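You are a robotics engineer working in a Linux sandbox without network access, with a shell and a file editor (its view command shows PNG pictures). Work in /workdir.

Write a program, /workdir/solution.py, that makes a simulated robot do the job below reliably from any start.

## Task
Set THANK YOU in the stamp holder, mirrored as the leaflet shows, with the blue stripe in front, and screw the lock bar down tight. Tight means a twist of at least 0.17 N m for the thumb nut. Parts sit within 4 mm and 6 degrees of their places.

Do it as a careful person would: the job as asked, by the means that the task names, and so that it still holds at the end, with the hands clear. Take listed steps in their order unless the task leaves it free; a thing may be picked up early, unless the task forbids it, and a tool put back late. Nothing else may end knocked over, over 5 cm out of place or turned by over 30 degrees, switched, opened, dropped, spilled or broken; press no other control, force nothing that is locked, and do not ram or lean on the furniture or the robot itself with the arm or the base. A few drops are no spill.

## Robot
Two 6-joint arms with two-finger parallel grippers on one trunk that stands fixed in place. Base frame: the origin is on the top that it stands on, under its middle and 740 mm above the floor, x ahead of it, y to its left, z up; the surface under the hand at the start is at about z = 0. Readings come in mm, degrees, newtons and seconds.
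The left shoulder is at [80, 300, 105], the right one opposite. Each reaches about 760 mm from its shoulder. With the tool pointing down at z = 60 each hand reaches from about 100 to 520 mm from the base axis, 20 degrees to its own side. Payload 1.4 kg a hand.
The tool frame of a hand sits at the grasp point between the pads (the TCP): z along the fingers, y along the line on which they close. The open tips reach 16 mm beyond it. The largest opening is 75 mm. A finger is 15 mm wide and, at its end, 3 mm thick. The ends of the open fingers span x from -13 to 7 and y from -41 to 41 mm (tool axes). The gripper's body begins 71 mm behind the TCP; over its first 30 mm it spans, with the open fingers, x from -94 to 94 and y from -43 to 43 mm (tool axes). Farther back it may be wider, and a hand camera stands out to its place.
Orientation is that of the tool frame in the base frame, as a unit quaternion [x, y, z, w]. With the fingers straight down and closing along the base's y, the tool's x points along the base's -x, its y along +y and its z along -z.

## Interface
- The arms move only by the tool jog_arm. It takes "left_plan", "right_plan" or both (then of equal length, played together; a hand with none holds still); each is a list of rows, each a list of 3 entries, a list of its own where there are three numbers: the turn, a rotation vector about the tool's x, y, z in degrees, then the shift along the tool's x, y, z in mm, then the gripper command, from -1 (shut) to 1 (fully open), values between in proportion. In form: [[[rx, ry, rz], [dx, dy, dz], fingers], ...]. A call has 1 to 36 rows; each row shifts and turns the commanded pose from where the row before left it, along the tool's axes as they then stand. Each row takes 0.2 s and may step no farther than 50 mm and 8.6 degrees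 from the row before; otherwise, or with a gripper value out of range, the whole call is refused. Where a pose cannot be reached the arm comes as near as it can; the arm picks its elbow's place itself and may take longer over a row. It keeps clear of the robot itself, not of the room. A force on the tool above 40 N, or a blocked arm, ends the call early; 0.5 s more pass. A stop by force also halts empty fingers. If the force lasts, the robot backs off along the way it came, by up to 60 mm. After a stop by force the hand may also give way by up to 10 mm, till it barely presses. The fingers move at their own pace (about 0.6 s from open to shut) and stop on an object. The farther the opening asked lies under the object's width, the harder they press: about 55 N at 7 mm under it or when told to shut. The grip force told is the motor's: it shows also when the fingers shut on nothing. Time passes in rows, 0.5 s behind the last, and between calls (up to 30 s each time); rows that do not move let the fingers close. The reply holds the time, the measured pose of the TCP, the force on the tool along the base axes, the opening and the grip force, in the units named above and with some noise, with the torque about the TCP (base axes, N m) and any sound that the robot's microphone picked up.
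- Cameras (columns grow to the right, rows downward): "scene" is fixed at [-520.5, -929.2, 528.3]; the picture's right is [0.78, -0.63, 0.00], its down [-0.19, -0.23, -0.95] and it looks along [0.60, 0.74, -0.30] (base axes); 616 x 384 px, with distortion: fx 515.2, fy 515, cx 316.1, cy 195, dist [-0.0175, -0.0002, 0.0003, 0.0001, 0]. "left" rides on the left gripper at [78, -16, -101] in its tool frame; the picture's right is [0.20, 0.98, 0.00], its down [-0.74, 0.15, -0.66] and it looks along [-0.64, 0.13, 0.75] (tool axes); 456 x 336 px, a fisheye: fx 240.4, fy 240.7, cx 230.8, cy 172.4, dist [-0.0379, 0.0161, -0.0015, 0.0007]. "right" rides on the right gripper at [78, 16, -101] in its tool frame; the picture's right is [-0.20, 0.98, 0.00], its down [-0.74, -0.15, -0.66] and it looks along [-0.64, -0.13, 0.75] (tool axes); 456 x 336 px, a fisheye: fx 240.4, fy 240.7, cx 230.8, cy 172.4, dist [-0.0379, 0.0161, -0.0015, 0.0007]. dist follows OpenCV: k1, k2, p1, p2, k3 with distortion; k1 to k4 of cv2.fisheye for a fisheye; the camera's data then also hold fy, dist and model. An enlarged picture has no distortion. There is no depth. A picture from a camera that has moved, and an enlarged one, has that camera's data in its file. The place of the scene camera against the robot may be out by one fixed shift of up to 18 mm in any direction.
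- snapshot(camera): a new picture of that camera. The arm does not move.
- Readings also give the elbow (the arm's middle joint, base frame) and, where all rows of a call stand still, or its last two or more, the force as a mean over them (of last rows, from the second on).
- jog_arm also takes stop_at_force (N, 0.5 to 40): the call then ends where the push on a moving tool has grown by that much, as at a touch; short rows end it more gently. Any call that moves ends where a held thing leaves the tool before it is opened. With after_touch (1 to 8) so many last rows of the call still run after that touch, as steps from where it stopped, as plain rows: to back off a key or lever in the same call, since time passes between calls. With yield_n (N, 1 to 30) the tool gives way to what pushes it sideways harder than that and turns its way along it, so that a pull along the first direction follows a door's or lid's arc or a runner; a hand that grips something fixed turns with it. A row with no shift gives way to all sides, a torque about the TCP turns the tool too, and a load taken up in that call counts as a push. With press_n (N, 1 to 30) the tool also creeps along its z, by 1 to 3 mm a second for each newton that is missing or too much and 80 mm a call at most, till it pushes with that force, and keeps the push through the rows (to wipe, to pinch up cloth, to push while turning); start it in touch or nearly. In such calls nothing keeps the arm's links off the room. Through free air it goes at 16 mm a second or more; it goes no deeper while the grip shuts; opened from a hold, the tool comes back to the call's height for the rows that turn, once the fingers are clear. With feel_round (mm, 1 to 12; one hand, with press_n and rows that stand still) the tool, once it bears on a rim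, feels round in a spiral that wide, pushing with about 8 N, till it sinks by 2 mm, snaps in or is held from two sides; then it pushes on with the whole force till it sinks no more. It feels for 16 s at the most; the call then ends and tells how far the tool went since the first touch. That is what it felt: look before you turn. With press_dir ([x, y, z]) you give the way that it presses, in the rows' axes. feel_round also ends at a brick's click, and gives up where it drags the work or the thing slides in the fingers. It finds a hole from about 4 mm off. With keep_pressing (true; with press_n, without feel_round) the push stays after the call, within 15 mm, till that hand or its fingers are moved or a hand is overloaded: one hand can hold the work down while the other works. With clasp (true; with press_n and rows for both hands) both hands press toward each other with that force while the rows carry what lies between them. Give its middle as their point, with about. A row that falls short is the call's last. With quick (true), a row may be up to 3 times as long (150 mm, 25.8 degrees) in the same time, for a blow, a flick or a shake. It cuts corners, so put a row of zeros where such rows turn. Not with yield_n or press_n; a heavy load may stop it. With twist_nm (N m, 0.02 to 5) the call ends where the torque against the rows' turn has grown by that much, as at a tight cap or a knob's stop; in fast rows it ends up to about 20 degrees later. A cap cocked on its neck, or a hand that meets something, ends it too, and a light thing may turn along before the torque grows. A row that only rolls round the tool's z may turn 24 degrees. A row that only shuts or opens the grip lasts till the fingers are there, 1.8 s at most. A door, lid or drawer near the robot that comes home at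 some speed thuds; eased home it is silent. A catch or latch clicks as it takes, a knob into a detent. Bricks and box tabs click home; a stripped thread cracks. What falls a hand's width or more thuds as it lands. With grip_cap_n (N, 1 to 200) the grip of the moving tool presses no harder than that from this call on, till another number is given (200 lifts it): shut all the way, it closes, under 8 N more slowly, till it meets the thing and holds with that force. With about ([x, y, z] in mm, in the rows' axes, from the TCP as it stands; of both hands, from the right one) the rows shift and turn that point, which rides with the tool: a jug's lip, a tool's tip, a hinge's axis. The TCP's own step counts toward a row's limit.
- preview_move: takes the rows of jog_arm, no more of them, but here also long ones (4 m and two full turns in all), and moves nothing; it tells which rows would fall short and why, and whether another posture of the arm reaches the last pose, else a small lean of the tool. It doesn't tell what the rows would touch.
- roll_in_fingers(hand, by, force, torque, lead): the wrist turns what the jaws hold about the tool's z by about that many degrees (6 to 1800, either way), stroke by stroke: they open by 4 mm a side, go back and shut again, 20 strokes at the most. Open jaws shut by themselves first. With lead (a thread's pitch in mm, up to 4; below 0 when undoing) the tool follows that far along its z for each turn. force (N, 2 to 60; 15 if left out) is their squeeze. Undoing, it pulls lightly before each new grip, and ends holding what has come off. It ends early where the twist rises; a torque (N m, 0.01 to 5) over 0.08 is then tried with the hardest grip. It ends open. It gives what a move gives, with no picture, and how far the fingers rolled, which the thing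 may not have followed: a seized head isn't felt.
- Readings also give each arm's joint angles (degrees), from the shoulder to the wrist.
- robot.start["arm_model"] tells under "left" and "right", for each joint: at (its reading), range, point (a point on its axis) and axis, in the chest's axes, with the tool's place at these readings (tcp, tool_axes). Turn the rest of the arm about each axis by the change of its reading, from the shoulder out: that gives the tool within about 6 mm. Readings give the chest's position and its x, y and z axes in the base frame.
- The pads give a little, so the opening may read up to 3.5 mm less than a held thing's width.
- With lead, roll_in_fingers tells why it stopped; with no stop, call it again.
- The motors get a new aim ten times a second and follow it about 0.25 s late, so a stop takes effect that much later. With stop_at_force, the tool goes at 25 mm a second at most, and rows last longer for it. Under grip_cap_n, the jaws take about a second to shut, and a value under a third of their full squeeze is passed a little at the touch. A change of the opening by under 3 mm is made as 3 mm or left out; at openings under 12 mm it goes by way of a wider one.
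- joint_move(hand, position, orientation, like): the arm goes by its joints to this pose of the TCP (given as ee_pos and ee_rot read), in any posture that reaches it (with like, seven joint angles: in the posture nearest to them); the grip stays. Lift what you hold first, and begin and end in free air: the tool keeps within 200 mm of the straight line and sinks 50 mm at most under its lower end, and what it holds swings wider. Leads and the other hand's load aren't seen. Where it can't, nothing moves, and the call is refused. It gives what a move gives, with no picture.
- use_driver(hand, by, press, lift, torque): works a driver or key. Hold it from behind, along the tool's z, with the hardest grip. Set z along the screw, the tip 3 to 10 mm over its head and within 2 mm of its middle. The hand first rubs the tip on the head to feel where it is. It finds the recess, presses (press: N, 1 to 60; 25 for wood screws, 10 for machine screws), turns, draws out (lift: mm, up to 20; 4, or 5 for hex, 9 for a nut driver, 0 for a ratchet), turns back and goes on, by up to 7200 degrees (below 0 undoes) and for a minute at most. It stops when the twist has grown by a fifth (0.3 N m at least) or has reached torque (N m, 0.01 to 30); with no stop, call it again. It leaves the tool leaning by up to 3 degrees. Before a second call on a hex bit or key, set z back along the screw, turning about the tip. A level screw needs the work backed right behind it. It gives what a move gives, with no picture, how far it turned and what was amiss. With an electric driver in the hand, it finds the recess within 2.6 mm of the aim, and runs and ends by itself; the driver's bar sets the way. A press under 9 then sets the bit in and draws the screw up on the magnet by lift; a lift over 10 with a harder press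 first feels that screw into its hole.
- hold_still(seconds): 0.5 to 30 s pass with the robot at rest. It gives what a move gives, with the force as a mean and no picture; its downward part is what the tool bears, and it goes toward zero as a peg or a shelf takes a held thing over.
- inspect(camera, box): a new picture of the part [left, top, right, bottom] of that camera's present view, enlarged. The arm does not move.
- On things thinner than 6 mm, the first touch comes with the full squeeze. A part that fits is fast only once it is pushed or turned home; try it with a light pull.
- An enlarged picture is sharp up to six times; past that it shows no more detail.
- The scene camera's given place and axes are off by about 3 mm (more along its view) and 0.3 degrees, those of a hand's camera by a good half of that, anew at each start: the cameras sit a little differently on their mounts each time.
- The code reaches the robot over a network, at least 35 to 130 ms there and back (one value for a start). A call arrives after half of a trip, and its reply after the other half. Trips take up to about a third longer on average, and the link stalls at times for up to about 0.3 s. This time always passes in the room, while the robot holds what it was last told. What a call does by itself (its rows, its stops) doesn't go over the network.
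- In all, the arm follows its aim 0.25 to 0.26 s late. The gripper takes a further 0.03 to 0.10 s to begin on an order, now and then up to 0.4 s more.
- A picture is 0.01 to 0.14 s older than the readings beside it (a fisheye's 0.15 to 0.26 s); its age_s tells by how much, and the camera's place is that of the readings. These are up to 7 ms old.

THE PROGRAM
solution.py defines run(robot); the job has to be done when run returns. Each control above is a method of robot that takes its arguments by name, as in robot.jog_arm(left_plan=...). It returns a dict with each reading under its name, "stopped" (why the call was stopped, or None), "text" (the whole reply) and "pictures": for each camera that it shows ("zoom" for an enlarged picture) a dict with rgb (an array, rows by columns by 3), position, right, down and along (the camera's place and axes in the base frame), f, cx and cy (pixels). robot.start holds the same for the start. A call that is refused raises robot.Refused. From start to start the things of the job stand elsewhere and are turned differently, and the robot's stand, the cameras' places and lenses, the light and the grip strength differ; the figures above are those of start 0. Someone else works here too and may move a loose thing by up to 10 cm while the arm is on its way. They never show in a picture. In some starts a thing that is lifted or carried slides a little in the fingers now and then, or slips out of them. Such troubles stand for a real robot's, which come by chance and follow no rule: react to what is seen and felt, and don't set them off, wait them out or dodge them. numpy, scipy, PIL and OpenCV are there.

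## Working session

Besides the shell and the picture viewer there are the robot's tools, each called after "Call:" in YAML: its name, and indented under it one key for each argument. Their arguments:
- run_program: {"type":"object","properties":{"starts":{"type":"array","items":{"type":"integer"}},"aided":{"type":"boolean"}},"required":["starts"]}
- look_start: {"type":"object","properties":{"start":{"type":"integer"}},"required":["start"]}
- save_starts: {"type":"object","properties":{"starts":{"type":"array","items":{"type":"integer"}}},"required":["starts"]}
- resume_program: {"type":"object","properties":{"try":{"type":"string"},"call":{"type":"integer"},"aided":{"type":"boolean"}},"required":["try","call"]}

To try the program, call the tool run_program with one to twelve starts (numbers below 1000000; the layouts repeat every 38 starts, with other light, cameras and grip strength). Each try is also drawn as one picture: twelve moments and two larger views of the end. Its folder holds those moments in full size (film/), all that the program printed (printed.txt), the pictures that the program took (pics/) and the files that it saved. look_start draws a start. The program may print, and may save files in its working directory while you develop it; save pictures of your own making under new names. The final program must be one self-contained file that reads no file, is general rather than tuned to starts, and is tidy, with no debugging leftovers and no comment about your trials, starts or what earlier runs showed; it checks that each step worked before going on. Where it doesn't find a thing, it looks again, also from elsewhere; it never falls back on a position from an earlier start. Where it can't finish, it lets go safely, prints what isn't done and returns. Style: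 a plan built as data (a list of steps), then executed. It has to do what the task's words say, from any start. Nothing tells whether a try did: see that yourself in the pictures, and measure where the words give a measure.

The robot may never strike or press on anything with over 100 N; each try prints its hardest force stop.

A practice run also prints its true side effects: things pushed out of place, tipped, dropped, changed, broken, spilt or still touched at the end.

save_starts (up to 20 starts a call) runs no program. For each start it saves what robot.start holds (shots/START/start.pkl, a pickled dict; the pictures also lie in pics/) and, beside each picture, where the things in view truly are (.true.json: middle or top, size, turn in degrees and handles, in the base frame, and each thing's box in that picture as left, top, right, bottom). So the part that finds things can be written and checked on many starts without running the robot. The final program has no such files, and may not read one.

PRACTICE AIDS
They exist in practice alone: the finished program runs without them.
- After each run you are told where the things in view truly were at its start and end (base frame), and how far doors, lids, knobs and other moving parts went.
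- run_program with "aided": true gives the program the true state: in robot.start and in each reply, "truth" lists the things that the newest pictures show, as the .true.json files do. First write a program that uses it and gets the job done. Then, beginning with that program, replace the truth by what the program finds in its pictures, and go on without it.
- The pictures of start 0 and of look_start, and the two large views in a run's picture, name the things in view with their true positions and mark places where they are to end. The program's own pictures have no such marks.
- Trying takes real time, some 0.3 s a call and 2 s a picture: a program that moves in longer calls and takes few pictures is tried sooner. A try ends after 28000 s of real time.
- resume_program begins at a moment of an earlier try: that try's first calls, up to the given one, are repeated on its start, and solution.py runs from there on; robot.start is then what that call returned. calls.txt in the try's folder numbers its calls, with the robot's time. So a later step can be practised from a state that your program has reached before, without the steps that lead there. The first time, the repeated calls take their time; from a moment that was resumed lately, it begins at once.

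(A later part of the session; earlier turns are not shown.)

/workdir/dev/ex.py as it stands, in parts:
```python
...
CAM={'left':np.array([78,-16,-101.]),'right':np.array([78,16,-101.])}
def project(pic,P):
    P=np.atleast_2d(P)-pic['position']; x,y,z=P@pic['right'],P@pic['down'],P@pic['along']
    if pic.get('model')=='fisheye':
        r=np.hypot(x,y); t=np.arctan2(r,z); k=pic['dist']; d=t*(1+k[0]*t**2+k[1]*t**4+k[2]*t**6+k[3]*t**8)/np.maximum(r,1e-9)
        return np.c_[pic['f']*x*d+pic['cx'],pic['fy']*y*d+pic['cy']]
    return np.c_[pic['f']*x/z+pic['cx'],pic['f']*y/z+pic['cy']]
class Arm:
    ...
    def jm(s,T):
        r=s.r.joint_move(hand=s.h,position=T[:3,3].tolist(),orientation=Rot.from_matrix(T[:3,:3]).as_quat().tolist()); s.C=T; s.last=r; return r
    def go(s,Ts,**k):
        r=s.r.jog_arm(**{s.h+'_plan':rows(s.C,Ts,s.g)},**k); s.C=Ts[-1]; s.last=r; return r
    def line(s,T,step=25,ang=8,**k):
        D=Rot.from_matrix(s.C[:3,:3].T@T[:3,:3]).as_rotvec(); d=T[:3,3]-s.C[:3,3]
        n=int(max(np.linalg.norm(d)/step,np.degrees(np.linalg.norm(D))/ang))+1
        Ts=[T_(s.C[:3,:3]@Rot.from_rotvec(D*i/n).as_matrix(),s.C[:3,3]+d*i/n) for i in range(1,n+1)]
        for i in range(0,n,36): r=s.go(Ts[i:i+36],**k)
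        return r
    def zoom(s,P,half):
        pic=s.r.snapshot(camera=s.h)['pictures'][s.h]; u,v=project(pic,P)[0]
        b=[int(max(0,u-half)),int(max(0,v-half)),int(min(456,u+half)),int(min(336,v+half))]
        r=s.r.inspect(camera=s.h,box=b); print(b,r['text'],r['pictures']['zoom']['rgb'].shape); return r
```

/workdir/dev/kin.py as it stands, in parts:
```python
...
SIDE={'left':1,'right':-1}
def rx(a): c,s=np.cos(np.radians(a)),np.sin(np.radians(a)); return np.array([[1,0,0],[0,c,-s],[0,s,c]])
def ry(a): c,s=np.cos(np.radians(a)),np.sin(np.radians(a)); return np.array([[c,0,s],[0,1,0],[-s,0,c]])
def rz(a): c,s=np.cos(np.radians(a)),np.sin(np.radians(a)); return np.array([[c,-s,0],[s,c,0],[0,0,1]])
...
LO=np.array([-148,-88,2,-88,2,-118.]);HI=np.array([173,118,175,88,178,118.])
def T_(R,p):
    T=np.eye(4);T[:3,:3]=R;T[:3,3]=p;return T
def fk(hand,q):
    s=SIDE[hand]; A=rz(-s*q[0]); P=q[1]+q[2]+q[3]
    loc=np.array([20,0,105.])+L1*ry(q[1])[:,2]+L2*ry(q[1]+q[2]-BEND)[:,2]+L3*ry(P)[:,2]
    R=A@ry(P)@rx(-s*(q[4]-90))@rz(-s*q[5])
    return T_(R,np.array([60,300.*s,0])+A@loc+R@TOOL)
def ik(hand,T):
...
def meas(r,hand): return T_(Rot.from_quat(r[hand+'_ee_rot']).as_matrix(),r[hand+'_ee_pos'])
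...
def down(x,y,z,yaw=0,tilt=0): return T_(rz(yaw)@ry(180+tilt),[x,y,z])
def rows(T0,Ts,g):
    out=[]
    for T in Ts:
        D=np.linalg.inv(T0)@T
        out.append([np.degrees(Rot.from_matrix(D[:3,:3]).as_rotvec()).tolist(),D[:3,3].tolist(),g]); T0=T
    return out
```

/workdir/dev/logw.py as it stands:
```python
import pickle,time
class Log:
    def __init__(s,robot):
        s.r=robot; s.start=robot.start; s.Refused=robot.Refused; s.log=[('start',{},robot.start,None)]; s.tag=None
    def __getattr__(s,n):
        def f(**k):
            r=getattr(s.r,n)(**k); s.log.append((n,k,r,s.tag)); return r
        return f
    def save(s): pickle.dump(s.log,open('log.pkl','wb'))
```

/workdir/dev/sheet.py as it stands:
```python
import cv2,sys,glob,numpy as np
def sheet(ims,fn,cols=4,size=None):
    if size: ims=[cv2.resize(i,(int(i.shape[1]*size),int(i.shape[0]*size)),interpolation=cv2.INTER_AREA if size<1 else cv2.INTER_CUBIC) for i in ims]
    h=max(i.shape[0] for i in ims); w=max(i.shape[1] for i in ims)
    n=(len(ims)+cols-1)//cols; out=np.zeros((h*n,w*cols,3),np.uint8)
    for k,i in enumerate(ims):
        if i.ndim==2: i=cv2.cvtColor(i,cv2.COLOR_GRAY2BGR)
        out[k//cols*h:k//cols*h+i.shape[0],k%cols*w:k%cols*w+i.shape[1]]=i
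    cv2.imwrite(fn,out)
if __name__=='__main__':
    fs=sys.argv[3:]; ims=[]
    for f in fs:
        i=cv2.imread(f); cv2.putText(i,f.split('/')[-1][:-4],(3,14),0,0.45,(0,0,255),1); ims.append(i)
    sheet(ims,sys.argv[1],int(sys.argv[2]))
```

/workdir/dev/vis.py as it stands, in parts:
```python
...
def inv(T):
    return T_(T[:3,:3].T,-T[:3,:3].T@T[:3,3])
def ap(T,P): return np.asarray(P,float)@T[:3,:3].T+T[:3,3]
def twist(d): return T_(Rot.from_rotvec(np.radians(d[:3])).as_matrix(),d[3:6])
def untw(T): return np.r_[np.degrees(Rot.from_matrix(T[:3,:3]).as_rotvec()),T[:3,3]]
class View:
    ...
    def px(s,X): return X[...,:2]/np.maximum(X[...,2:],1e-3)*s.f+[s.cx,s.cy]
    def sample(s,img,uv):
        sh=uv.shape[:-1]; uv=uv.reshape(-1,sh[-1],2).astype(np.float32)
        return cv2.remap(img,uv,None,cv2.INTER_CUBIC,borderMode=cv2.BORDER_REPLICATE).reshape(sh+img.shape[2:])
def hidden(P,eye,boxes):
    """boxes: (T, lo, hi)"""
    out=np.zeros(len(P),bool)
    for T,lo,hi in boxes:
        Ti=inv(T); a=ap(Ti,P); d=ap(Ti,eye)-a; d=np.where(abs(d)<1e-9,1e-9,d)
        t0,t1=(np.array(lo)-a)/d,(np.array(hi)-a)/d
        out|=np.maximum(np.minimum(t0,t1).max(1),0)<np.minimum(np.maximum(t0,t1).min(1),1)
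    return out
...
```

View /workdir/pics/a.png

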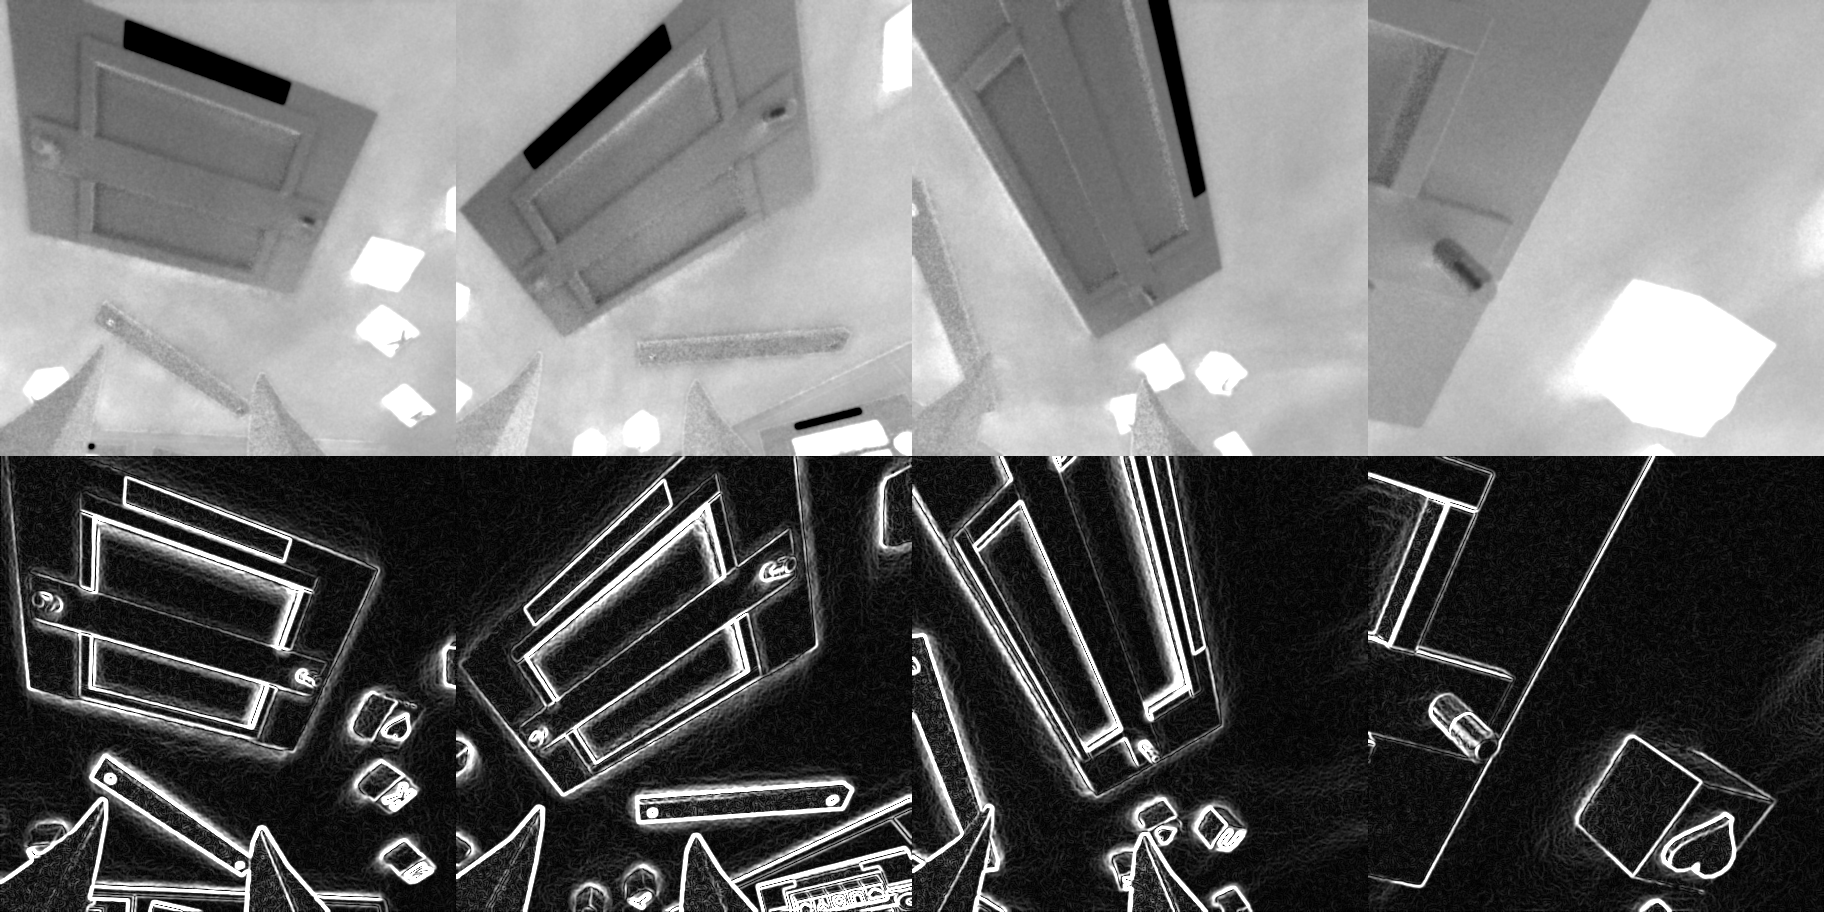

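```bash
cd /workdir; cat >> dev/ex.py <<'E'
MOUNT={}
for _h,_s in SIDE.items():
    MOUNT[_h]=None
def mount(robot_start,h):
    p=robot_start['pictures'][h]; C=T_(Rot.from_matrix(np.array([p['right'],p['down'],p['along']]).T).as_matrix(),p['position'])
    return np.linalg.inv(fk(h,np.delete(robot_start['arm_model'][h]['at'],2)))@C
def boxfor(robot,h,Ttool,P,margin=10):
    C=Ttool@mount(robot.start,h); pic=dict(robot.start['pictures'][h]); pic.update(position=C[:3,3],right=C[:3,0],down=C[:3,1],along=C[:3,2])
    uv=project(pic,P); lo=np.clip(uv.min(0)-margin,0,[440,320]); hi=np.clip(uv.max(0)+margin,lo+16,[456,336])
    return [int(lo[0]),int(lo[1]),int(hi[0]),int(hi[1])]
def truth(r,name): return [t for t in r['truth'] if t['name']==name]
def okq(q,m=3): return q is not None and (q>LO+m).all() and (q<HI-m).all()
def jpath(a,q1,step=40,ang=7):
    q0=ik(a.h,a.C); n=1
    while True:
        Ts=[fk(a.h,q0+(q1-q0)*i/n) for i in range(1,n+1)]; rr=rows(a.C,Ts,1)
        if max(np.linalg.norm(r[0]) for r in rr)<ang and max(np.linalg.norm(r[1]) for r in rr)<step: return Ts
        n+=1
E
cat > solution.py <<'E'
import sys; sys.path.insert(0,'/workdir/dev')
from ex import *
def run(robot):
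    robot=Log(robot); rng=np.random.default_rng(1)
    tr=robot.start['truth']; 
    if isinstance(tr,dict): print(tr.keys())
    t=truth(robot.start,'stamp holder')[0]; H=T_(rz(t['yaw']),[*t['centre'][:2],0])
    P=np.array([[x,y,10] for x in(-90,0,90) for y in(-50,50)])@H[:3,:3].T+H[:3,3]
    for h,s in SIDE.items():
        a=Arm(robot,h); home=meas(robot.start,h); home[2,3]=135; a.jm(home); park=down(260,s*290,150,0); a.line(park)
        views=[]
        while len(views)<22:
            yaw=rng.uniform(-180,180); z=rng.uniform(85,150); R=rz(yaw)@ry(180+rng.uniform(-12,12))@rx(rng.uniform(-10,10))
            c=H[:3,3]+rz(yaw)@[-rng.uniform(.2,.5)*(z+100),rng.uniform(-50,50),z+100]
            T=T_(R,c-R@CAM[h]); q=ik(h,T)
            if okq(q,5) and 80<T[2,3] and (T@[-94,0,-80,1])[0]<H[0,3]+170 and T[0,3]>130: views.append((q,T))
        views.sort(key=lambda v:v[0][5])
        for q,T in views:
            for k in range(2):
                if k==0: a.line(T)
                else:
                    d=rng.choice([-3,3],6); d[1]=-2*np.sign(d[1]); a.go([fk(h,q+d*.7),fk(h,q+d*.7),fk(h,q+d*.3),T])
                r=robot.hold_still(seconds=.5); robot.tag=(h,q,meas(r,h))
                robot.inspect(camera=h,box=boxfor(robot,h,meas(r,h),P,12))
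        a.line(park)
    robot.save()
E
```

```text
(no output)
```

Call:
run_program:
  starts: [9,0,4,17]
  aided: true

```text
start 9: the program ran to its end; ended at 236 s after 270 calls; force stops 0; side effects: none; picture: runs/008_start9/film.png
truly, at the start (base frame, mm): stamp holder middle [261.0, 19.0, 21.0], turned -97.0 degrees; letter t block middle [416.0, -83.0, 17.0], turned -168.0 degrees; letter h block middle [111.0, 135.0, 17.0], turned -26.0 degrees; letter a block middle [225.0, -119.0, 17.0], turned 112.0 degrees; letter n block middle [408.0, 246.0, 17.0], turned -119.0 degrees; letter k block middle [338.0, 182.0, 17.0], turned 64.0 degrees; heart block middle [292.0, 154.0, 17.0], turned -97.0 degrees; letter y block middle [404.0, -142.0, 17.0], turned -178.0 degrees; letter o block middle [43.0, -104.0, 17.0], turned 117.0 degrees; letter u block middle [254.0, 196.0, 17.0], turned 127.0 degrees; heart block middle [109.0, 51.0, 17.0], turned -7.0 degrees; lock bar middle [391.0, 30.0, 6.0], turned 57.0 degrees; thumb nut middle [356.0, -221.0, 7.0], turned 26.0 degrees; thumb nut middle [123.0, -119.0, 7.0], turned -177.0 degrees; lantern post middle [385.0, -333.0, 80.0], turned 90.0 degrees; letter v block middle [275.0, 315.0, 17.0], turned -89.0 degrees
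truly, at the end (base frame, mm): stamp holder middle [261.0, 19.0, 21.0], turned -97.0 degrees; letter t block middle [416.0, -83.0, 17.0], turned -168.0 degrees; letter h block middle [111.0, 135.0, 17.0], turned -26.0 degrees; letter a block middle [225.0, -119.0, 17.0], turned 112.0 degrees; letter n block middle [408.0, 246.0, 17.0], turned -119.0 degrees; letter k block middle [338.0, 182.0, 17.0], turned 64.0 degrees; heart block middle [292.0, 154.0, 17.0], turned -97.0 degrees; letter y block middle [404.0, -142.0, 17.0], turned -178.0 degrees; letter o block middle [43.0, -104.0, 17.0], turned 117.0 degrees; letter u block middle [254.0, 196.0, 17.0], turned 127.0 degrees; heart block middle [109.0, 51.0, 17.0], turned -7.0 degrees; lock bar middle [391.0, 30.0, 6.0], turned 57.0 degrees; thumb nut middle [356.0, -221.0, 7.0], turned 26.0 degrees; thumb nut middle [123.0, -119.0, 7.0], turned -177.0 degrees; doily panel middle [235.0, -361.0, 59.0], turned 0.0 degrees; letter v block middle [275.0, 315.0, 17.0], turned -89.0 degrees

start 0: the program ran to its end; ended at 238 s after 270 calls; force stops 0; side effects: none; picture: runs/008_start0/film.png
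truly, at the start (base frame, mm): stamp holder middle [281.0, -29.0, 21.0], turned -105.0 degrees; letter t block middle [376.0, -195.0, 17.0], turned 177.0 degrees; letter h block middle [194.0, 128.0, 17.0], turned -5.0 degrees; letter a block middle [337.0, -156.0, 17.0], turned 85.0 degrees; letter n block middle [267.0, 137.0, 17.0], turned 168.0 degrees; letter k block middle [423.0, 110.0, 17.0], turned 116.0 degrees; heart block middle [161.0, 195.0, 17.0], turned -11.0 degrees; letter y block middle [176.0, 33.0, 17.0], turned -17.0 degrees; letter o block middle [410.0, -335.0, 17.0], turned 3.0 degrees; letter u block middle [241.0, 293.0, 17.0], turned -25.0 degrees; heart block middle [294.0, -188.0, 17.0], turned 23.0 degrees; lock bar middle [392.0, -84.0, 6.0], turned -92.0 degrees; thumb nut middle [62.0, -64.0, 7.0], turned 60.0 degrees; lantern post middle [385.0, -433.0, 80.0], turned 90.0 degrees; letter e block middle [275.0, -295.0, 17.0], turned -87.0 degrees; letter v block middle [275.0, 215.0, 17.0], turned -89.0 degrees
truly, at the end (base frame, mm): stamp holder middle [281.0, -29.0, 21.0], turned -105.0 degrees; letter t block middle [376.0, -195.0, 17.0], turned 177.0 degrees; letter h block middle [194.0, 128.0, 17.0], turned -5.0 degrees; letter a block middle [337.0, -156.0, 17.0], turned 85.0 degrees; letter n block middle [267.0, 137.0, 17.0], turned 168.0 degrees; letter k block middle [423.0, 110.0, 17.0], turned 116.0 degrees; heart block middle [161.0, 195.0, 17.0], turned -11.0 degrees; letter y block middle [176.0, 33.0, 17.0], turned -17.0 degrees; letter o block middle [410.0, -335.0, 17.0], turned 3.0 degrees; letter u block middle [241.0, 293.0, 17.0], turned -25.0 degrees; heart block middle [294.0, -188.0, 17.0], turned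 23.0 degrees; lock bar middle [392.0, -84.0, 6.0], turned -92.0 degrees; thumb nut middle [62.0, -64.0, 7.0], turned 60.0 degrees; thumb nut middle [178.0, -180.0, 7.0], turned 131.0 degrees; letter e block middle [275.0, -295.0, 17.0], turned -87.0 degrees; letter l block middle [210.0, -295.0, 17.0], turned -97.0 degrees
truly, parts that move: pink mailer right lid wing turns from 90 (shut) to 0 (open) degrees: 0 at the start, 0 to 0 on the way, 0 at the end; pink mailer right inner wall turns from 90 (shut) to 0 (open) degrees: 0 at the start, 0 to 0 on the way, 0 at the end

start 4: the program ran to its end; ended at 232 s after 270 calls; force stops 0; side effects: none; picture: runs/008_start4/film.png
truly, at the start (base frame, mm): stamp holder middle [294.0, 5.0, 21.0], turned -93.0 degrees; letter t block middle [151.0, 45.0, 17.0], turned 79.0 degrees; letter h block middle [269.0, 207.0, 17.0], turned 90.0 degrees; letter a block middle [277.0, -135.0, 17.0], turned -134.0 degrees; letter n block middle [352.0, 257.0, 17.0], turned -15.0 degrees; letter k block middle [104.0, -62.0, 17.0], turned -28.0 degrees; heart block middle [248.0, 129.0, 17.0], turned 78.0 degrees; letter y block middle [309.0, -190.0, 17.0], turned 132.0 degrees; letter o block middle [378.0, -225.0, 17.0], turned -36.0 degrees; letter u block middle [154.0, 85.0, 17.0], turned -177.0 degrees; lock bar middle [404.0, 51.0, 6.0], turned 69.0 degrees; thumb nut middle [203.0, 81.0, 7.0], turned 142.0 degrees; thumb nut middle [159.0, -80.0, 7.0], turned -24.0 degrees; lantern post middle [385.0, -383.0, 80.0], turned 90.0 degrees; lantern post middle [385.0, -431.0, 80.0], turned 90.0 degrees; letter v block middle [275.0, 265.0, 17.0], turned -89.0 degrees
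truly, at the end (base frame, mm): stamp holder middle [294.0, 5.0, 21.0], turned -93.0 degrees; letter t block middle [151.0, 45.0, 17.0], turned 79.0 degrees; letter h block middle [269.0, 207.0, 17.0], turned 90.0 degrees; letter a block middle [277.0, -135.0, 17.0], turned -134.0 degrees; letter n block middle [352.0, 257.0, 17.0], turned -15.0 degrees; letter k block middle [104.0, -62.0, 17.0], turned -28.0 degrees; heart block middle [248.0, 129.0, 17.0], turned 78.0 degrees; letter y block middle [309.0, -190.0, 17.0], turned 132.0 degrees; letter o block middle [378.0, -225.0, 17.0], turned -36.0 degrees; letter u block middle [154.0, 85.0, 17.0], turned -177.0 degrees; lock bar middle [404.0, 51.0, 6.0], turned 69.0 degrees; thumb nut middle [203.0, 81.0, 7.0], turned 142.0 degrees; thumb nut middle [159.0, -80.0, 7.0], turned -24.0 degrees; letter v block middle [275.0, 265.0, 17.0], turned -89.0 degrees; letter e block middle [275.0, -245.0, 17.0], turned -87.0 degrees; letter l block middle [210.0, -245.0, 17.0], turned -97.0 degrees
truly, parts that move: pink mailer right inner wall turns from 90 (shut) to 0 (open) degrees: 0 at the start, 0 to 0 on the way, 0 at the end

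start 17: the program ran to its end; ended at 256 s after 270 calls; force stops 0; side effects: none; picture: runs/008_start17/film.png
truly, at the start (base frame, mm): stamp holder middle [341.0, 32.0, 21.0], turned -92.0 degrees; letter t block middle [462.0, 137.0, 17.0], turned -118.0 degrees; letter h block middle [321.0, 210.0, 17.0], turned -43.0 degrees; letter a block middle [484.0, -121.0, 17.0], turned -135.0 degrees; letter n block middle [290.0, 305.0, 17.0], turned -171.0 degrees; letter k block middle [265.0, 207.0, 17.0], turned 47.0 degrees; heart block middle [57.0, 159.0, 17.0], turned 124.0 degrees; letter y block middle [244.0, -21.0, 17.0], turned 156.0 degrees; letter o block middle [149.0, -107.0, 17.0], turned 39.0 degrees; letter u block middle [268.0, -129.0, 17.0], turned -163.0 degrees; heart block middle [463.0, 241.0, 17.0], turned -132.0 degrees; lock bar middle [466.0, -16.0, 6.0], turned -125.0 degrees; thumb nut middle [142.0, 2.0, 7.0], turned 59.0 degrees; thumb nut middle [410.0, -280.0, 7.0], turned 51.0 degrees; lantern post middle [435.0, -383.0, 80.0], turned 90.0 degrees; letter v block middle [325.0, 265.0, 17.0], turned -89.0 degrees
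truly, at the end (base frame, mm): stamp holder middle [341.0, 32.0, 21.0], turned -92.0 degrees; letter t block middle [462.0, 137.0, 17.0], turned -118.0 degrees; letter h block middle [321.0, 210.0, 17.0], turned -43.0 degrees; letter a block middle [484.0, -121.0, 17.0], turned -135.0 degrees; letter n block middle [290.0, 305.0, 17.0], turned -171.0 degrees; letter k block middle [265.0, 207.0, 17.0], turned 47.0 degrees; heart block middle [57.0, 159.0, 17.0], turned 124.0 degrees; letter y block middle [244.0, -21.0, 17.0], turned 156.0 degrees; letter o block middle [149.0, -107.0, 17.0], turned 39.0 degrees; letter u block middle [268.0, -129.0, 17.0], turned -163.0 degrees; heart block middle [463.0, 241.0, 17.0], turned -132.0 degrees; lock bar middle [466.0, -16.0, 6.0], turned -125.0 degrees; thumb nut middle [142.0, 2.0, 7.0], turned 59.0 degrees; thumb nut middle [410.0, -280.0, 7.0], turned 51.0 degrees; letter l block middle [260.0, -245.0, 17.0], turned -97.0 degrees; letter v block middle [325.0, 265.0, 17.0], turned -89.0 degrees
truly, parts that move: pink mailer right inner wall turns from 90 (shut) to 0 (open) degrees: 0 at the start, 0 to 0 on the way, 0 at the end
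```

```bash
cd /workdir; f=""; for s in 0 4 17; do f="$f $(ls runs/008_start$s/pics/*zoom.png | awk 'NR%22==5')"; done; python3 dev/sheet.py pics/a.png 4 $f; python3 -c "
import cv2; i=cv2.imread('pics/a.png'); cv2.imwrite('pics/a.png',cv2.resize(i,None,fx=.75,fy=.75,interpolation=cv2.INTER_AREA))"; df -h /workdir | tail -1; du -sh runs/008_start0
```

```text
/dev/vda        252G  1.8G   80G   3% /
84M	runs/008_start0
```

View /workdir/pics/a.png

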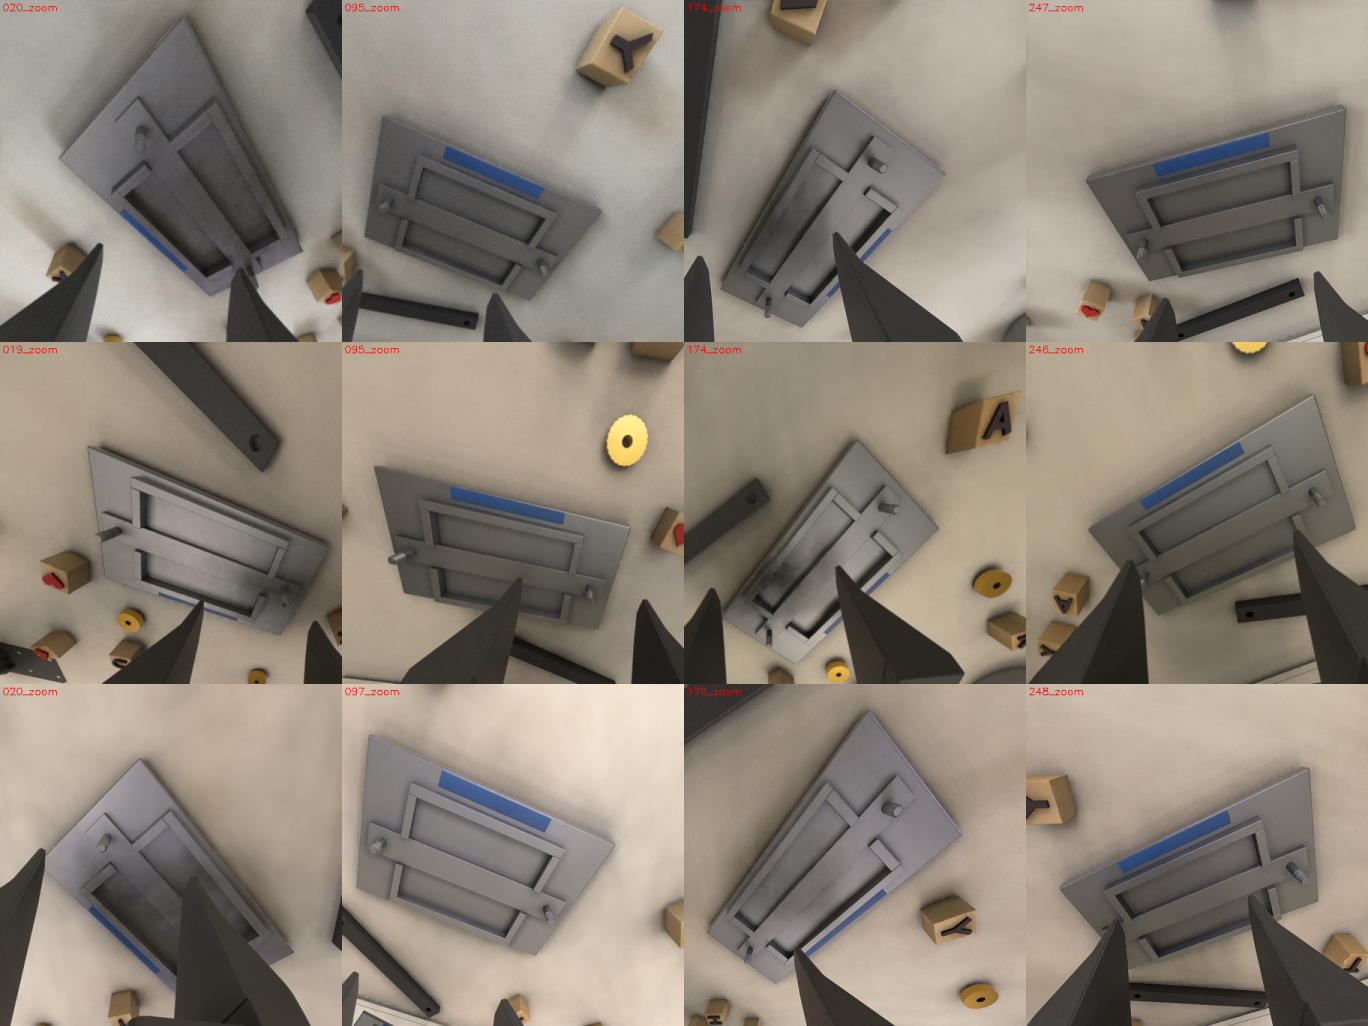

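```bash
cd /workdir; cat > solution.py <<'E'
import sys; sys.path.insert(0,'/workdir/dev')
from ex import *
def run(robot):
    robot=Log(robot)
    L=Arm(robot,'left'); R=Arm(robot,'right')
    L.jm(down(380,290,130)); R.jm(down(380,-230,130))
    TL=T_(rz(-90)@ry(180-40),[250,95,110]); print(ik('left',TL)); L.line(TL)
    for yaw,g in [(0,1),(0,-.36),(-60,1),(-60,-.36),(-60,-1),(90,1),(90,-.36),(90,-1)]:
        T=down(250,-110,90,yaw); print(ik('right',T)); R.g=g; R.line(T); r=robot.hold_still(seconds=1)
        P=np.array([[x,y,z] for x in(-70,30) for y in(-45,45) for z in(-80,20)])@T[:3,:3].T+T[:3,3]
        robot.tag=r; print(r['right_gripper_width'])
        robot.inspect(camera='left',box=boxfor(robot,'left',meas(r,'left'),P,5))
        robot.inspect(camera='right',box=[140,80,320,260])
    robot.save()
E
```

```text
(no output)
```

Call:
run_program:
  starts: [9]

```text
start 9: the program ran to its end; ended at 33 s after 35 calls; force stops 0; side effects: none; picture: runs/009_start9/film.png
truly, at the start (base frame, mm): stamp holder middle [261.0, 19.0, 21.0], turned -97.0 degrees; letter t block middle [416.0, -83.0, 17.0], turned -168.0 degrees; letter h block middle [111.0, 135.0, 17.0], turned -26.0 degrees; letter a block middle [225.0, -119.0, 17.0], turned 112.0 degrees; letter n block middle [408.0, 246.0, 17.0], turned -119.0 degrees; letter k block middle [338.0, 182.0, 17.0], turned 64.0 degrees; heart block middle [292.0, 154.0, 17.0], turned -97.0 degrees; letter y block middle [404.0, -142.0, 17.0], turned -178.0 degrees; letter o block middle [43.0, -104.0, 17.0], turned 117.0 degrees; letter u block middle [254.0, 196.0, 17.0], turned 127.0 degrees; heart block middle [109.0, 51.0, 17.0], turned -7.0 degrees; lock bar middle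 [391.0, 30.0, 6.0], turned 57.0 degrees; thumb nut middle [356.0, -221.0, 7.0], turned 26.0 degrees; thumb nut middle [123.0, -119.0, 7.0], turned -177.0 degrees; lantern post middle [385.0, -333.0, 80.0], turned 90.0 degrees; letter v block middle [275.0, 315.0, 17.0], turned -89.0 degrees
truly, at the end (base frame, mm): stamp holder middle [261.0, 19.0, 21.0], turned -97.0 degrees; letter t block middle [416.0, -83.0, 17.0], turned -168.0 degrees; letter h block middle [111.0, 135.0, 17.0], turned -26.0 degrees; letter a block middle [225.0, -119.0, 17.0], turned 112.0 degrees; letter n block middle [408.0, 246.0, 17.0], turned -119.0 degrees; letter k block middle [338.0, 182.0, 17.0], turned 64.0 degrees; heart block middle [292.0, 154.0, 17.0], turned -97.0 degrees; letter y block middle [404.0, -142.0, 17.0], turned -178.0 degrees; letter o block middle [43.0, -104.0, 17.0], turned 117.0 degrees; letter u block middle [254.0, 196.0, 17.0], turned 127.0 degrees; heart block middle [109.0, 51.0, 17.0], turned -7.0 degrees; lock bar middle [391.0, 30.0, 6.0], turned 57.0 degrees; thumb nut middle [356.0, -221.0, 7.0], turned 26.0 degrees; thumb nut middle [123.0, -119.0, 7.0], turned -177.0 degrees; letter e block middle [275.0, -195.0, 17.0], turned -87.0 degrees; letter l block middle [210.0, -195.0, 17.0], turned -97.0 degrees
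[ 34.74 -15.72 125.54  44.63  58.11 -47.85]
[ 39.08   6.93 105.19  67.88  90.    39.08]
75.0
[ 39.08   6.93 105.19  67.88  90.    39.08]
24.4
[ 35.62  -1.84 114.38  67.47  90.    95.62]
75.0
[ 35.62  -1.84 114.38  67.47  90.    95.62]
24.1
[ 35.62  -1.84 114.38  67.47  90.    95.62]
0.0
[ 50.92   6.93 105.19  67.88  90.   -39.08]
74.8
[ 50.92   6.93 105.19  67.88  90.   -39.08]
24.0
[ 50.92   6.93 105.19  67.88  90.   -39.08]
0.0
```

```bash
cd /workdir; python3 - <<'E'
import sys; sys.path.insert(0,'dev')
import cv2,glob,numpy as np
from sheet import sheet
f=sorted(glob.glob('runs/009_start9/pics/*zoom.png'))
ims=[(255*(cv2.imread(x)/255.)**.6).astype(np.uint8) for x in f]
sheet([ims[i] for i in (0,2,6,8,10,12,1,3)],'pics/a.png',4)
E
```

```text
(no output)
```

View /workdir/pics/a.png

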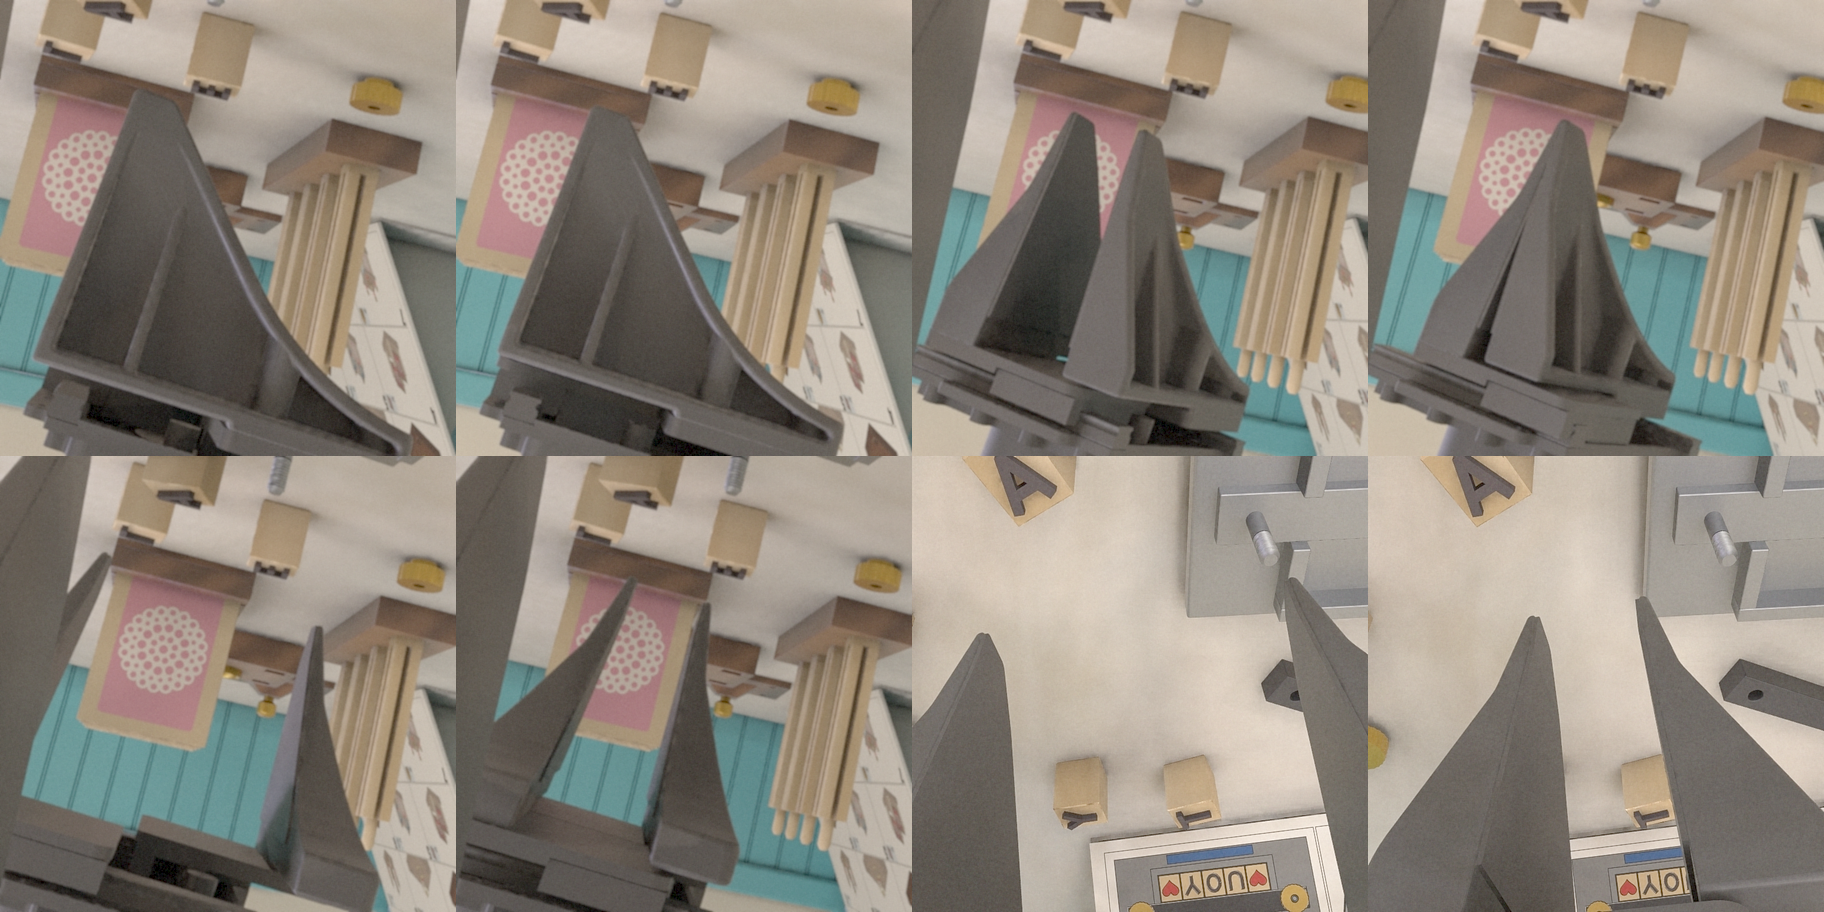

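```bash
cd /workdir; python3 - <<'E'
import sys; sys.path.insert(0,'dev')
from vis import *; from sheet import sheet
import pickle
log=pickle.load(open('runs/009_start9/log.pkl','rb'))
Z=[(r['pictures']['zoom'],tag) for n,k,r,tag in log if n=='inspect']
out=[]
for idx,ax,val in [(0,1,41),(12,0,-8)]:
    pic,r=Z[idx]; v=View(pic); T=inv(v.read)@meas(r,'right')
    a=np.arange(-100,50,.2) if ax==1 else np.arange(-70,80,.2); z=np.arange(-90,40,.2); A,Zz=np.meshgrid(a,z)
    P=np.stack([A,A*0+val,Zz] if ax==1 else [A*0+val,A,Zz],-1)
    im=v.sample(pic['rgb'],v.px(ap(T,P)))[:,:,::-1]; im=(255*(im/255.)**.6).astype(np.uint8)
    for t in range(-100,80,10):
        cv2.line(im,(int((t-a[0])*5),0),(int((t-a[0])*5),650),(0,0,255) if t==0 else (0,255,0),1); cv2.line(im,(0,(t+90)*5),(750,(t+90)*5),(0,0,255) if t==0 else (0,255,0),1)
    out.append(im)
sheet(out,'pics/a.png',2)
E
```

```text
(no output)
```

View /workdir/pics/a.png

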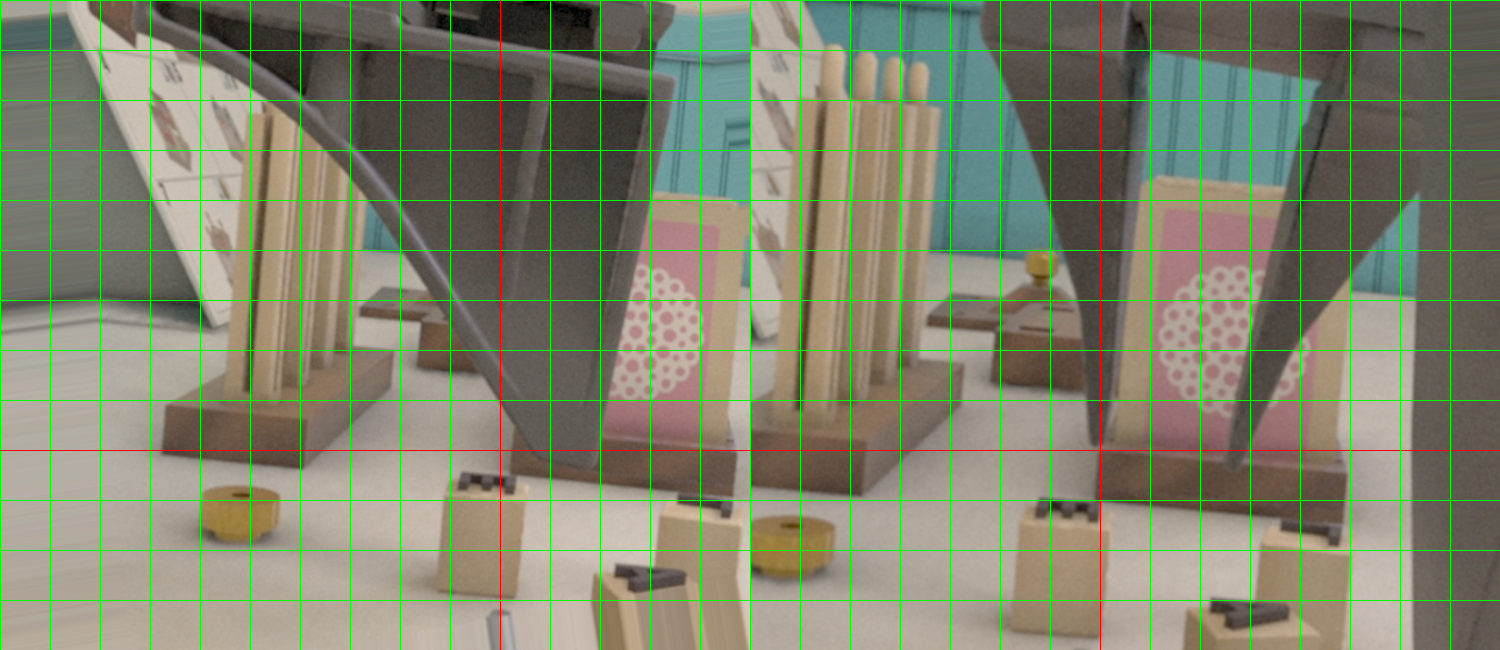

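```bash
cd /workdir; cat >> dev/vis.py <<'E'
FINGER=[(16,-7,6,3),(-10,-19,8,8),(-30,-29,10,15),(-50,-45,13,24),(-72,-94,18,34)]
def finger_mask(v,Tct,width,grow=1.5):
    m=np.zeros((v.h,v.w),np.uint8)
    for s in(-1,1):
        for a,b in zip(FINGER,FINGER[1:]):
            P=[[x,s*(width/2+t),z+(grow if z>0 else 0)] for z,x0,x1,th in(a,b) for x in(x0-grow,x1+grow) for t in(-grow,th+grow)]
            uv=np.clip(v.px(ap(Tct,P)),-5000,5000)
            cv2.fillConvexPoly(m,cv2.convexHull(uv.round().astype(np.int32)),1)
    return m
HD=dict(bx=90,yf=-52.04,yb=44.57,zb=10,z0=0.,sx=40.29,s0=-50.86,s1=-43.33,zs=10.2,wo=57.05,wi=51.26,wyo=39.76,wyi=34.3,zw=20.,ry=9.08,rx=82.7,zr=14.)
LOOK=dict(plate=np.array([2.3,.3,-1.7]),blue=np.array([.5,.1,-.5]),rim=np.array([.33,.34,.33]),wood=np.array([-1,0,1.]))
def holder_boxes(d):
    B=[([-d['bx'],d['yf'],d['z0']],[d['bx'],d['yb'],d['zb']]),([-d['rx'],-d['ry'],0],[d['rx'],d['ry'],d['zr']])]
    for s in(-1,1):
        a,b=sorted([s*d['wyi'],s*d['wyo']]); B.append(([-d['wo'],a,0],[d['wo'],b,d['zw']]))
        for t in(-1,1):
            x0,x1=sorted([t*d['wi'],t*d['wo']]); a,b=sorted([s*d['ry'],s*d['wyo']]); B.append(([x0,a,0],[x1,b,d['zw']]))
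    B=[(np.eye(4),np.array(a)+.25,np.array(b)-.25) for a,b in B]
    return B+[(np.eye(4),[s*72-5,-5,0],[s*72+5,5,39]) for s in(-1,1)]
def box_edges(lo,hi,eye):
    """(a,b,outward,n visible faces)"""
    lh=np.array([lo,hi],float); out=[]
    for ax in range(3):
        i,j=(ax+1)%3,(ax+2)%3
        for si in(0,1):
            for sj in(0,1):
                seen=int((eye[i]-lh[si,i])*(2*si-1)>0)+int((eye[j]-lh[sj,j])*(2*sj-1)>0)
                a=np.zeros(3);a[i],a[j]=lh[si,i],lh[sj,j];b=a.copy();a[ax],b[ax]=lh[:,ax]
                o=np.zeros(3);o[i],o[j]=2*si-1,2*sj-1
                out.append((a,b,o,seen))
    return out
def holder_segs(eye,d,fine=True):
    S=[(a,b,o,'plate') for a,b,o,n in box_edges([-d['bx'],d['yf'],d['z0']],[d['bx'],d['yb'],d['zb']],eye) if n==1]
    sx,s0,s1,z=d['sx'],d['s0'],d['s1'],d['zs']
    S+=[([-sx,s0,z],[sx,s0,z],[0,-1,0],'blue'),([-sx,s1,z],[sx,s1,z],[0,1,0],'blue')]+[([s*sx,s0,z],[s*sx,s1,z],[s,0,0],'blue') for s in(-1,1)]
    if fine:
        wi,wyi,ry,zw,zr=d['wi'],d['wyi'],d['ry'],d['zw'],d['zr']
        for s in(-1,1):
            S+=[([-wi,s*wyi,zw],[wi,s*wyi,zw],[0,s,0],'rim'),([-wi,s*ry,zr],[wi,s*ry,zr],[0,-s,0],'rim')]+[([t*wi,s*ry,zw],[t*wi,s*wyi,zw],[t,0,0],'rim') for t in(-1,1)]
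    return S
def spread(S,step=3,counts=None):
    P,D,O,W,I=[],[],[],[],[]
    for k,(a,b,o,look) in enumerate(S):
        a,b=np.array(a,float),np.array(b,float); L=np.linalg.norm(b-a); n=counts[k] if counts is not None else max(3,int(L/step))
        P.append(a+np.linspace(1.2,L-1.2,n)[:,None]*(b-a)/L); D+=[(b-a)/L]*n; O+=[o]*n; W+=[LOOK[look]]*n; I+=[k]*n
    return np.vstack(P),np.array(D),np.array(O,float),np.array(W),np.array(I)
def find_edges(v,T,P,D,O,W,reach,mask=None,floor=.02):
    X=ap(T,P); uv=v.px(X); t=v.px(X+.1*D@T[:3,:3].T)-uv; t/=np.linalg.norm(t,axis=1)[:,None]+1e-9
    n=t[:,::-1]*[1,-1]; n*=np.sign(((v.px(X+.1*O@T[:3,:3].T)-uv)*n).sum(1)+1e-12)[:,None]
    st=.5 if reach<8 else 1.; k=int(1/st); s=np.arange(-reach-1-st,reach+1+st*1.5,st)
    G=uv[:,None]+s[:,None]*n[:,None]
    prof=sum(v.sample(v.log,G+a*t[:,None]) for a in(-2,-1,0,1,2))/5
    r=np.einsum('nkc,nc->nk',prof[:,2*k:]-prof[:,:-2*k],W); s=s[k:-k]; G=G[:,k:-k]
    free=(G>2).all(2)&(G<[v.w-3,v.h-3]).all(2)
    if mask is not None:
        Gi=np.clip(G.round().astype(int),0,[v.w-1,v.h-1]); free&=mask[Gi[...,1],Gi[...,0]]==0
    peak=(r[:,1:-1]>=r[:,:-2])&(r[:,1:-1]>r[:,2:])&free[:,:-2]&free[:,2:]
    j=(np.where(peak,r[:,1:-1],0)*np.exp(-.5*(s[1:-1]/reach)**2)).argmax(1); i=np.arange(len(P))
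    a,b,c=r[i,j],r[i,j+1],r[i,j+2]; off=s[j+1]+st*np.clip(.5*(a-c)/np.minimum(a-2*b+c,-1e-9),-1,1)
    inview=free[:,len(s)//2]&(X[:,2]>10)
    return uv+off[:,None]*n,n,inview&peak[i,j]&(b>floor),inview,b
def jac(v,T,P,n):
    X=ap(T,P); g=np.c_[n*v.f/X[:,2:],-(n*X[:,:2]).sum(1)*v.f/X[:,2]**2]@T[:3,:3]
    return np.c_[np.cross(P,g)*np.pi/180,g]
def fit(v,T,model,reaches,prior,mask=None,boxes=(),step=3):
    T0=T; Lp=np.diag(1/np.array(prior,float)**2)
    for reach in reaches:
        eye=inv(T)[:3,3]; P,D,O,W,I=spread(model(eye,reach),step); k=~hidden(P,eye,boxes); P,D,O,W,I=P[k],D[k],O[k],W[k],I[k]
        uv,n,ok,inview,b=find_edges(v,T,P,D,O,W,reach,mask)
        Pk,uk,nk=P[ok],uv[ok],n[ok]
        for c in np.geomspace(reach*.7,max(.5,reach/8),6):
            e=((uk-v.px(ap(T,Pk)))*nk).sum(1); J=jac(v,T,Pk,nk); w=1/(1+(e/c)**2)**2/max(c,1)**2*np.minimum(b[ok]/.1,1)
            H=J.T@(J*w[:,None]); T=T@twist(np.linalg.solve(H+Lp,J.T@(w*e)-Lp@untw(inv(T0)@T)))
    e=((uk-v.px(ap(T,Pk)))*nk).sum(1)
    return dict(T=T,H=H,score=(abs(e)<1).sum()/max(inview.sum(),1),n=int((abs(e)<1).sum()),P=P,uv=uv,nrm=n,ok=ok,I=I,e=e,b=b,inview=inview)
def draw(v,f,sc=1,mask=None):
    im=cv2.resize(v.rgb[:,:,::-1],None,fx=sc,fy=sc,interpolation=cv2.INTER_CUBIC)
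    uv=v.px(ap(f['T'],f['P'])); good=np.zeros(len(uv),bool); good[f['ok']]=abs(f['e'])<1
    for p,g,iv in zip(uv,good,f['inview']):
        if iv: cv2.circle(im,tuple(((p+.5)*sc-.5).round().astype(int).tolist()),1,(0,255,0) if g else (0,0,255),-1)
    if mask is not None:
        cv2.drawContours(im,cv2.findContours(cv2.resize(mask,None,fx=sc,fy=sc),cv2.RETR_LIST,cv2.CHAIN_APPROX_SIMPLE)[0],-1,(255,0,255),1)
    return im
E
cat > dev/cal1.py <<'E'
import sys; sys.path.insert(0,'/workdir/dev')
from vis import *; from ex import *; from sheet import sheet
import pickle,time
out=[];ims=[]
for s in (9,0,4,17):
    log=pickle.load(open(f'/workdir/runs/008_start{s}/log.pkl','rb')); st=log[0][2]
    t=truth(st,'stamp holder')[0]; H=T_(rz(t['yaw']),[*t['centre'][:2],0])@T_(np.eye(3),[0,3.7,0])
    t0=time.time();sc=[]; corr={h:np.eye(4) for h in SIDE}
    for n,k,r,tag in log:
        if n!='inspect': continue
        h,q,Tm=tag; v=View(r['pictures']['zoom']); M=mount(st,h); mask=finger_mask(v,inv(M),75,3)
        best=None
        for tr in range(12):
            d=np.zeros(6) if tr<2 else np.random.randn(6)*[3,3,3,4,4,4]
            T=(corr[h] if tr==0 else twist(d))@inv(v.read)@H
            f=fit(v,T,lambda e,r:holder_segs(e,HD,r<6),[30,20,10,5,3,2],[4,4,4,20,20,20],mask,holder_boxes(HD))
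            if best is None or f['score']>best['score']: best=f
            if f['score']>.7: break
        f=best; sc.append(f['score'])
        if f['score']>.6: corr[h]=f['T']@inv(inv(v.read)@H)
        out.append(dict(s=s,h=h,q=q,Tm=Tm,pic=r['pictures']['zoom'],T=f['T'],H=f['H'],score=f['score'],M=M,Htrue=H))
        if len(out)%30==5: ims.append(draw(v,f,1,mask))
    print(s,time.time()-t0,np.sort(sc)[::6].round(2))
pickle.dump(out,open('/workdir/dev/cal1.pkl','wb')); sheet(ims[:8],'/workdir/pics/a.png',4)
E
python3 dev/cal1.py
```

```text
9 11.705531358718872 [0.36 0.44 0.49 0.53 0.6  0.69 0.73 0.78 0.81 0.83 0.83 0.83 0.85 0.87 0.9 ]
0 5.40457010269165 [0.46 0.55 0.74 0.76 0.78 0.8  0.82 0.83 0.84 0.86 0.88 0.88 0.89 0.91 0.95]
4 9.816852569580078 [0.39 0.49 0.52 0.59 0.66 0.77 0.8  0.84 0.87 0.89 0.91 0.92 0.93 0.95 0.98]
17 5.6311187744140625 [0.43 0.58 0.74 0.77 0.79 0.82 0.84 0.85 0.86 0.87 0.88 0.89 0.9  0.92 0.95]
```

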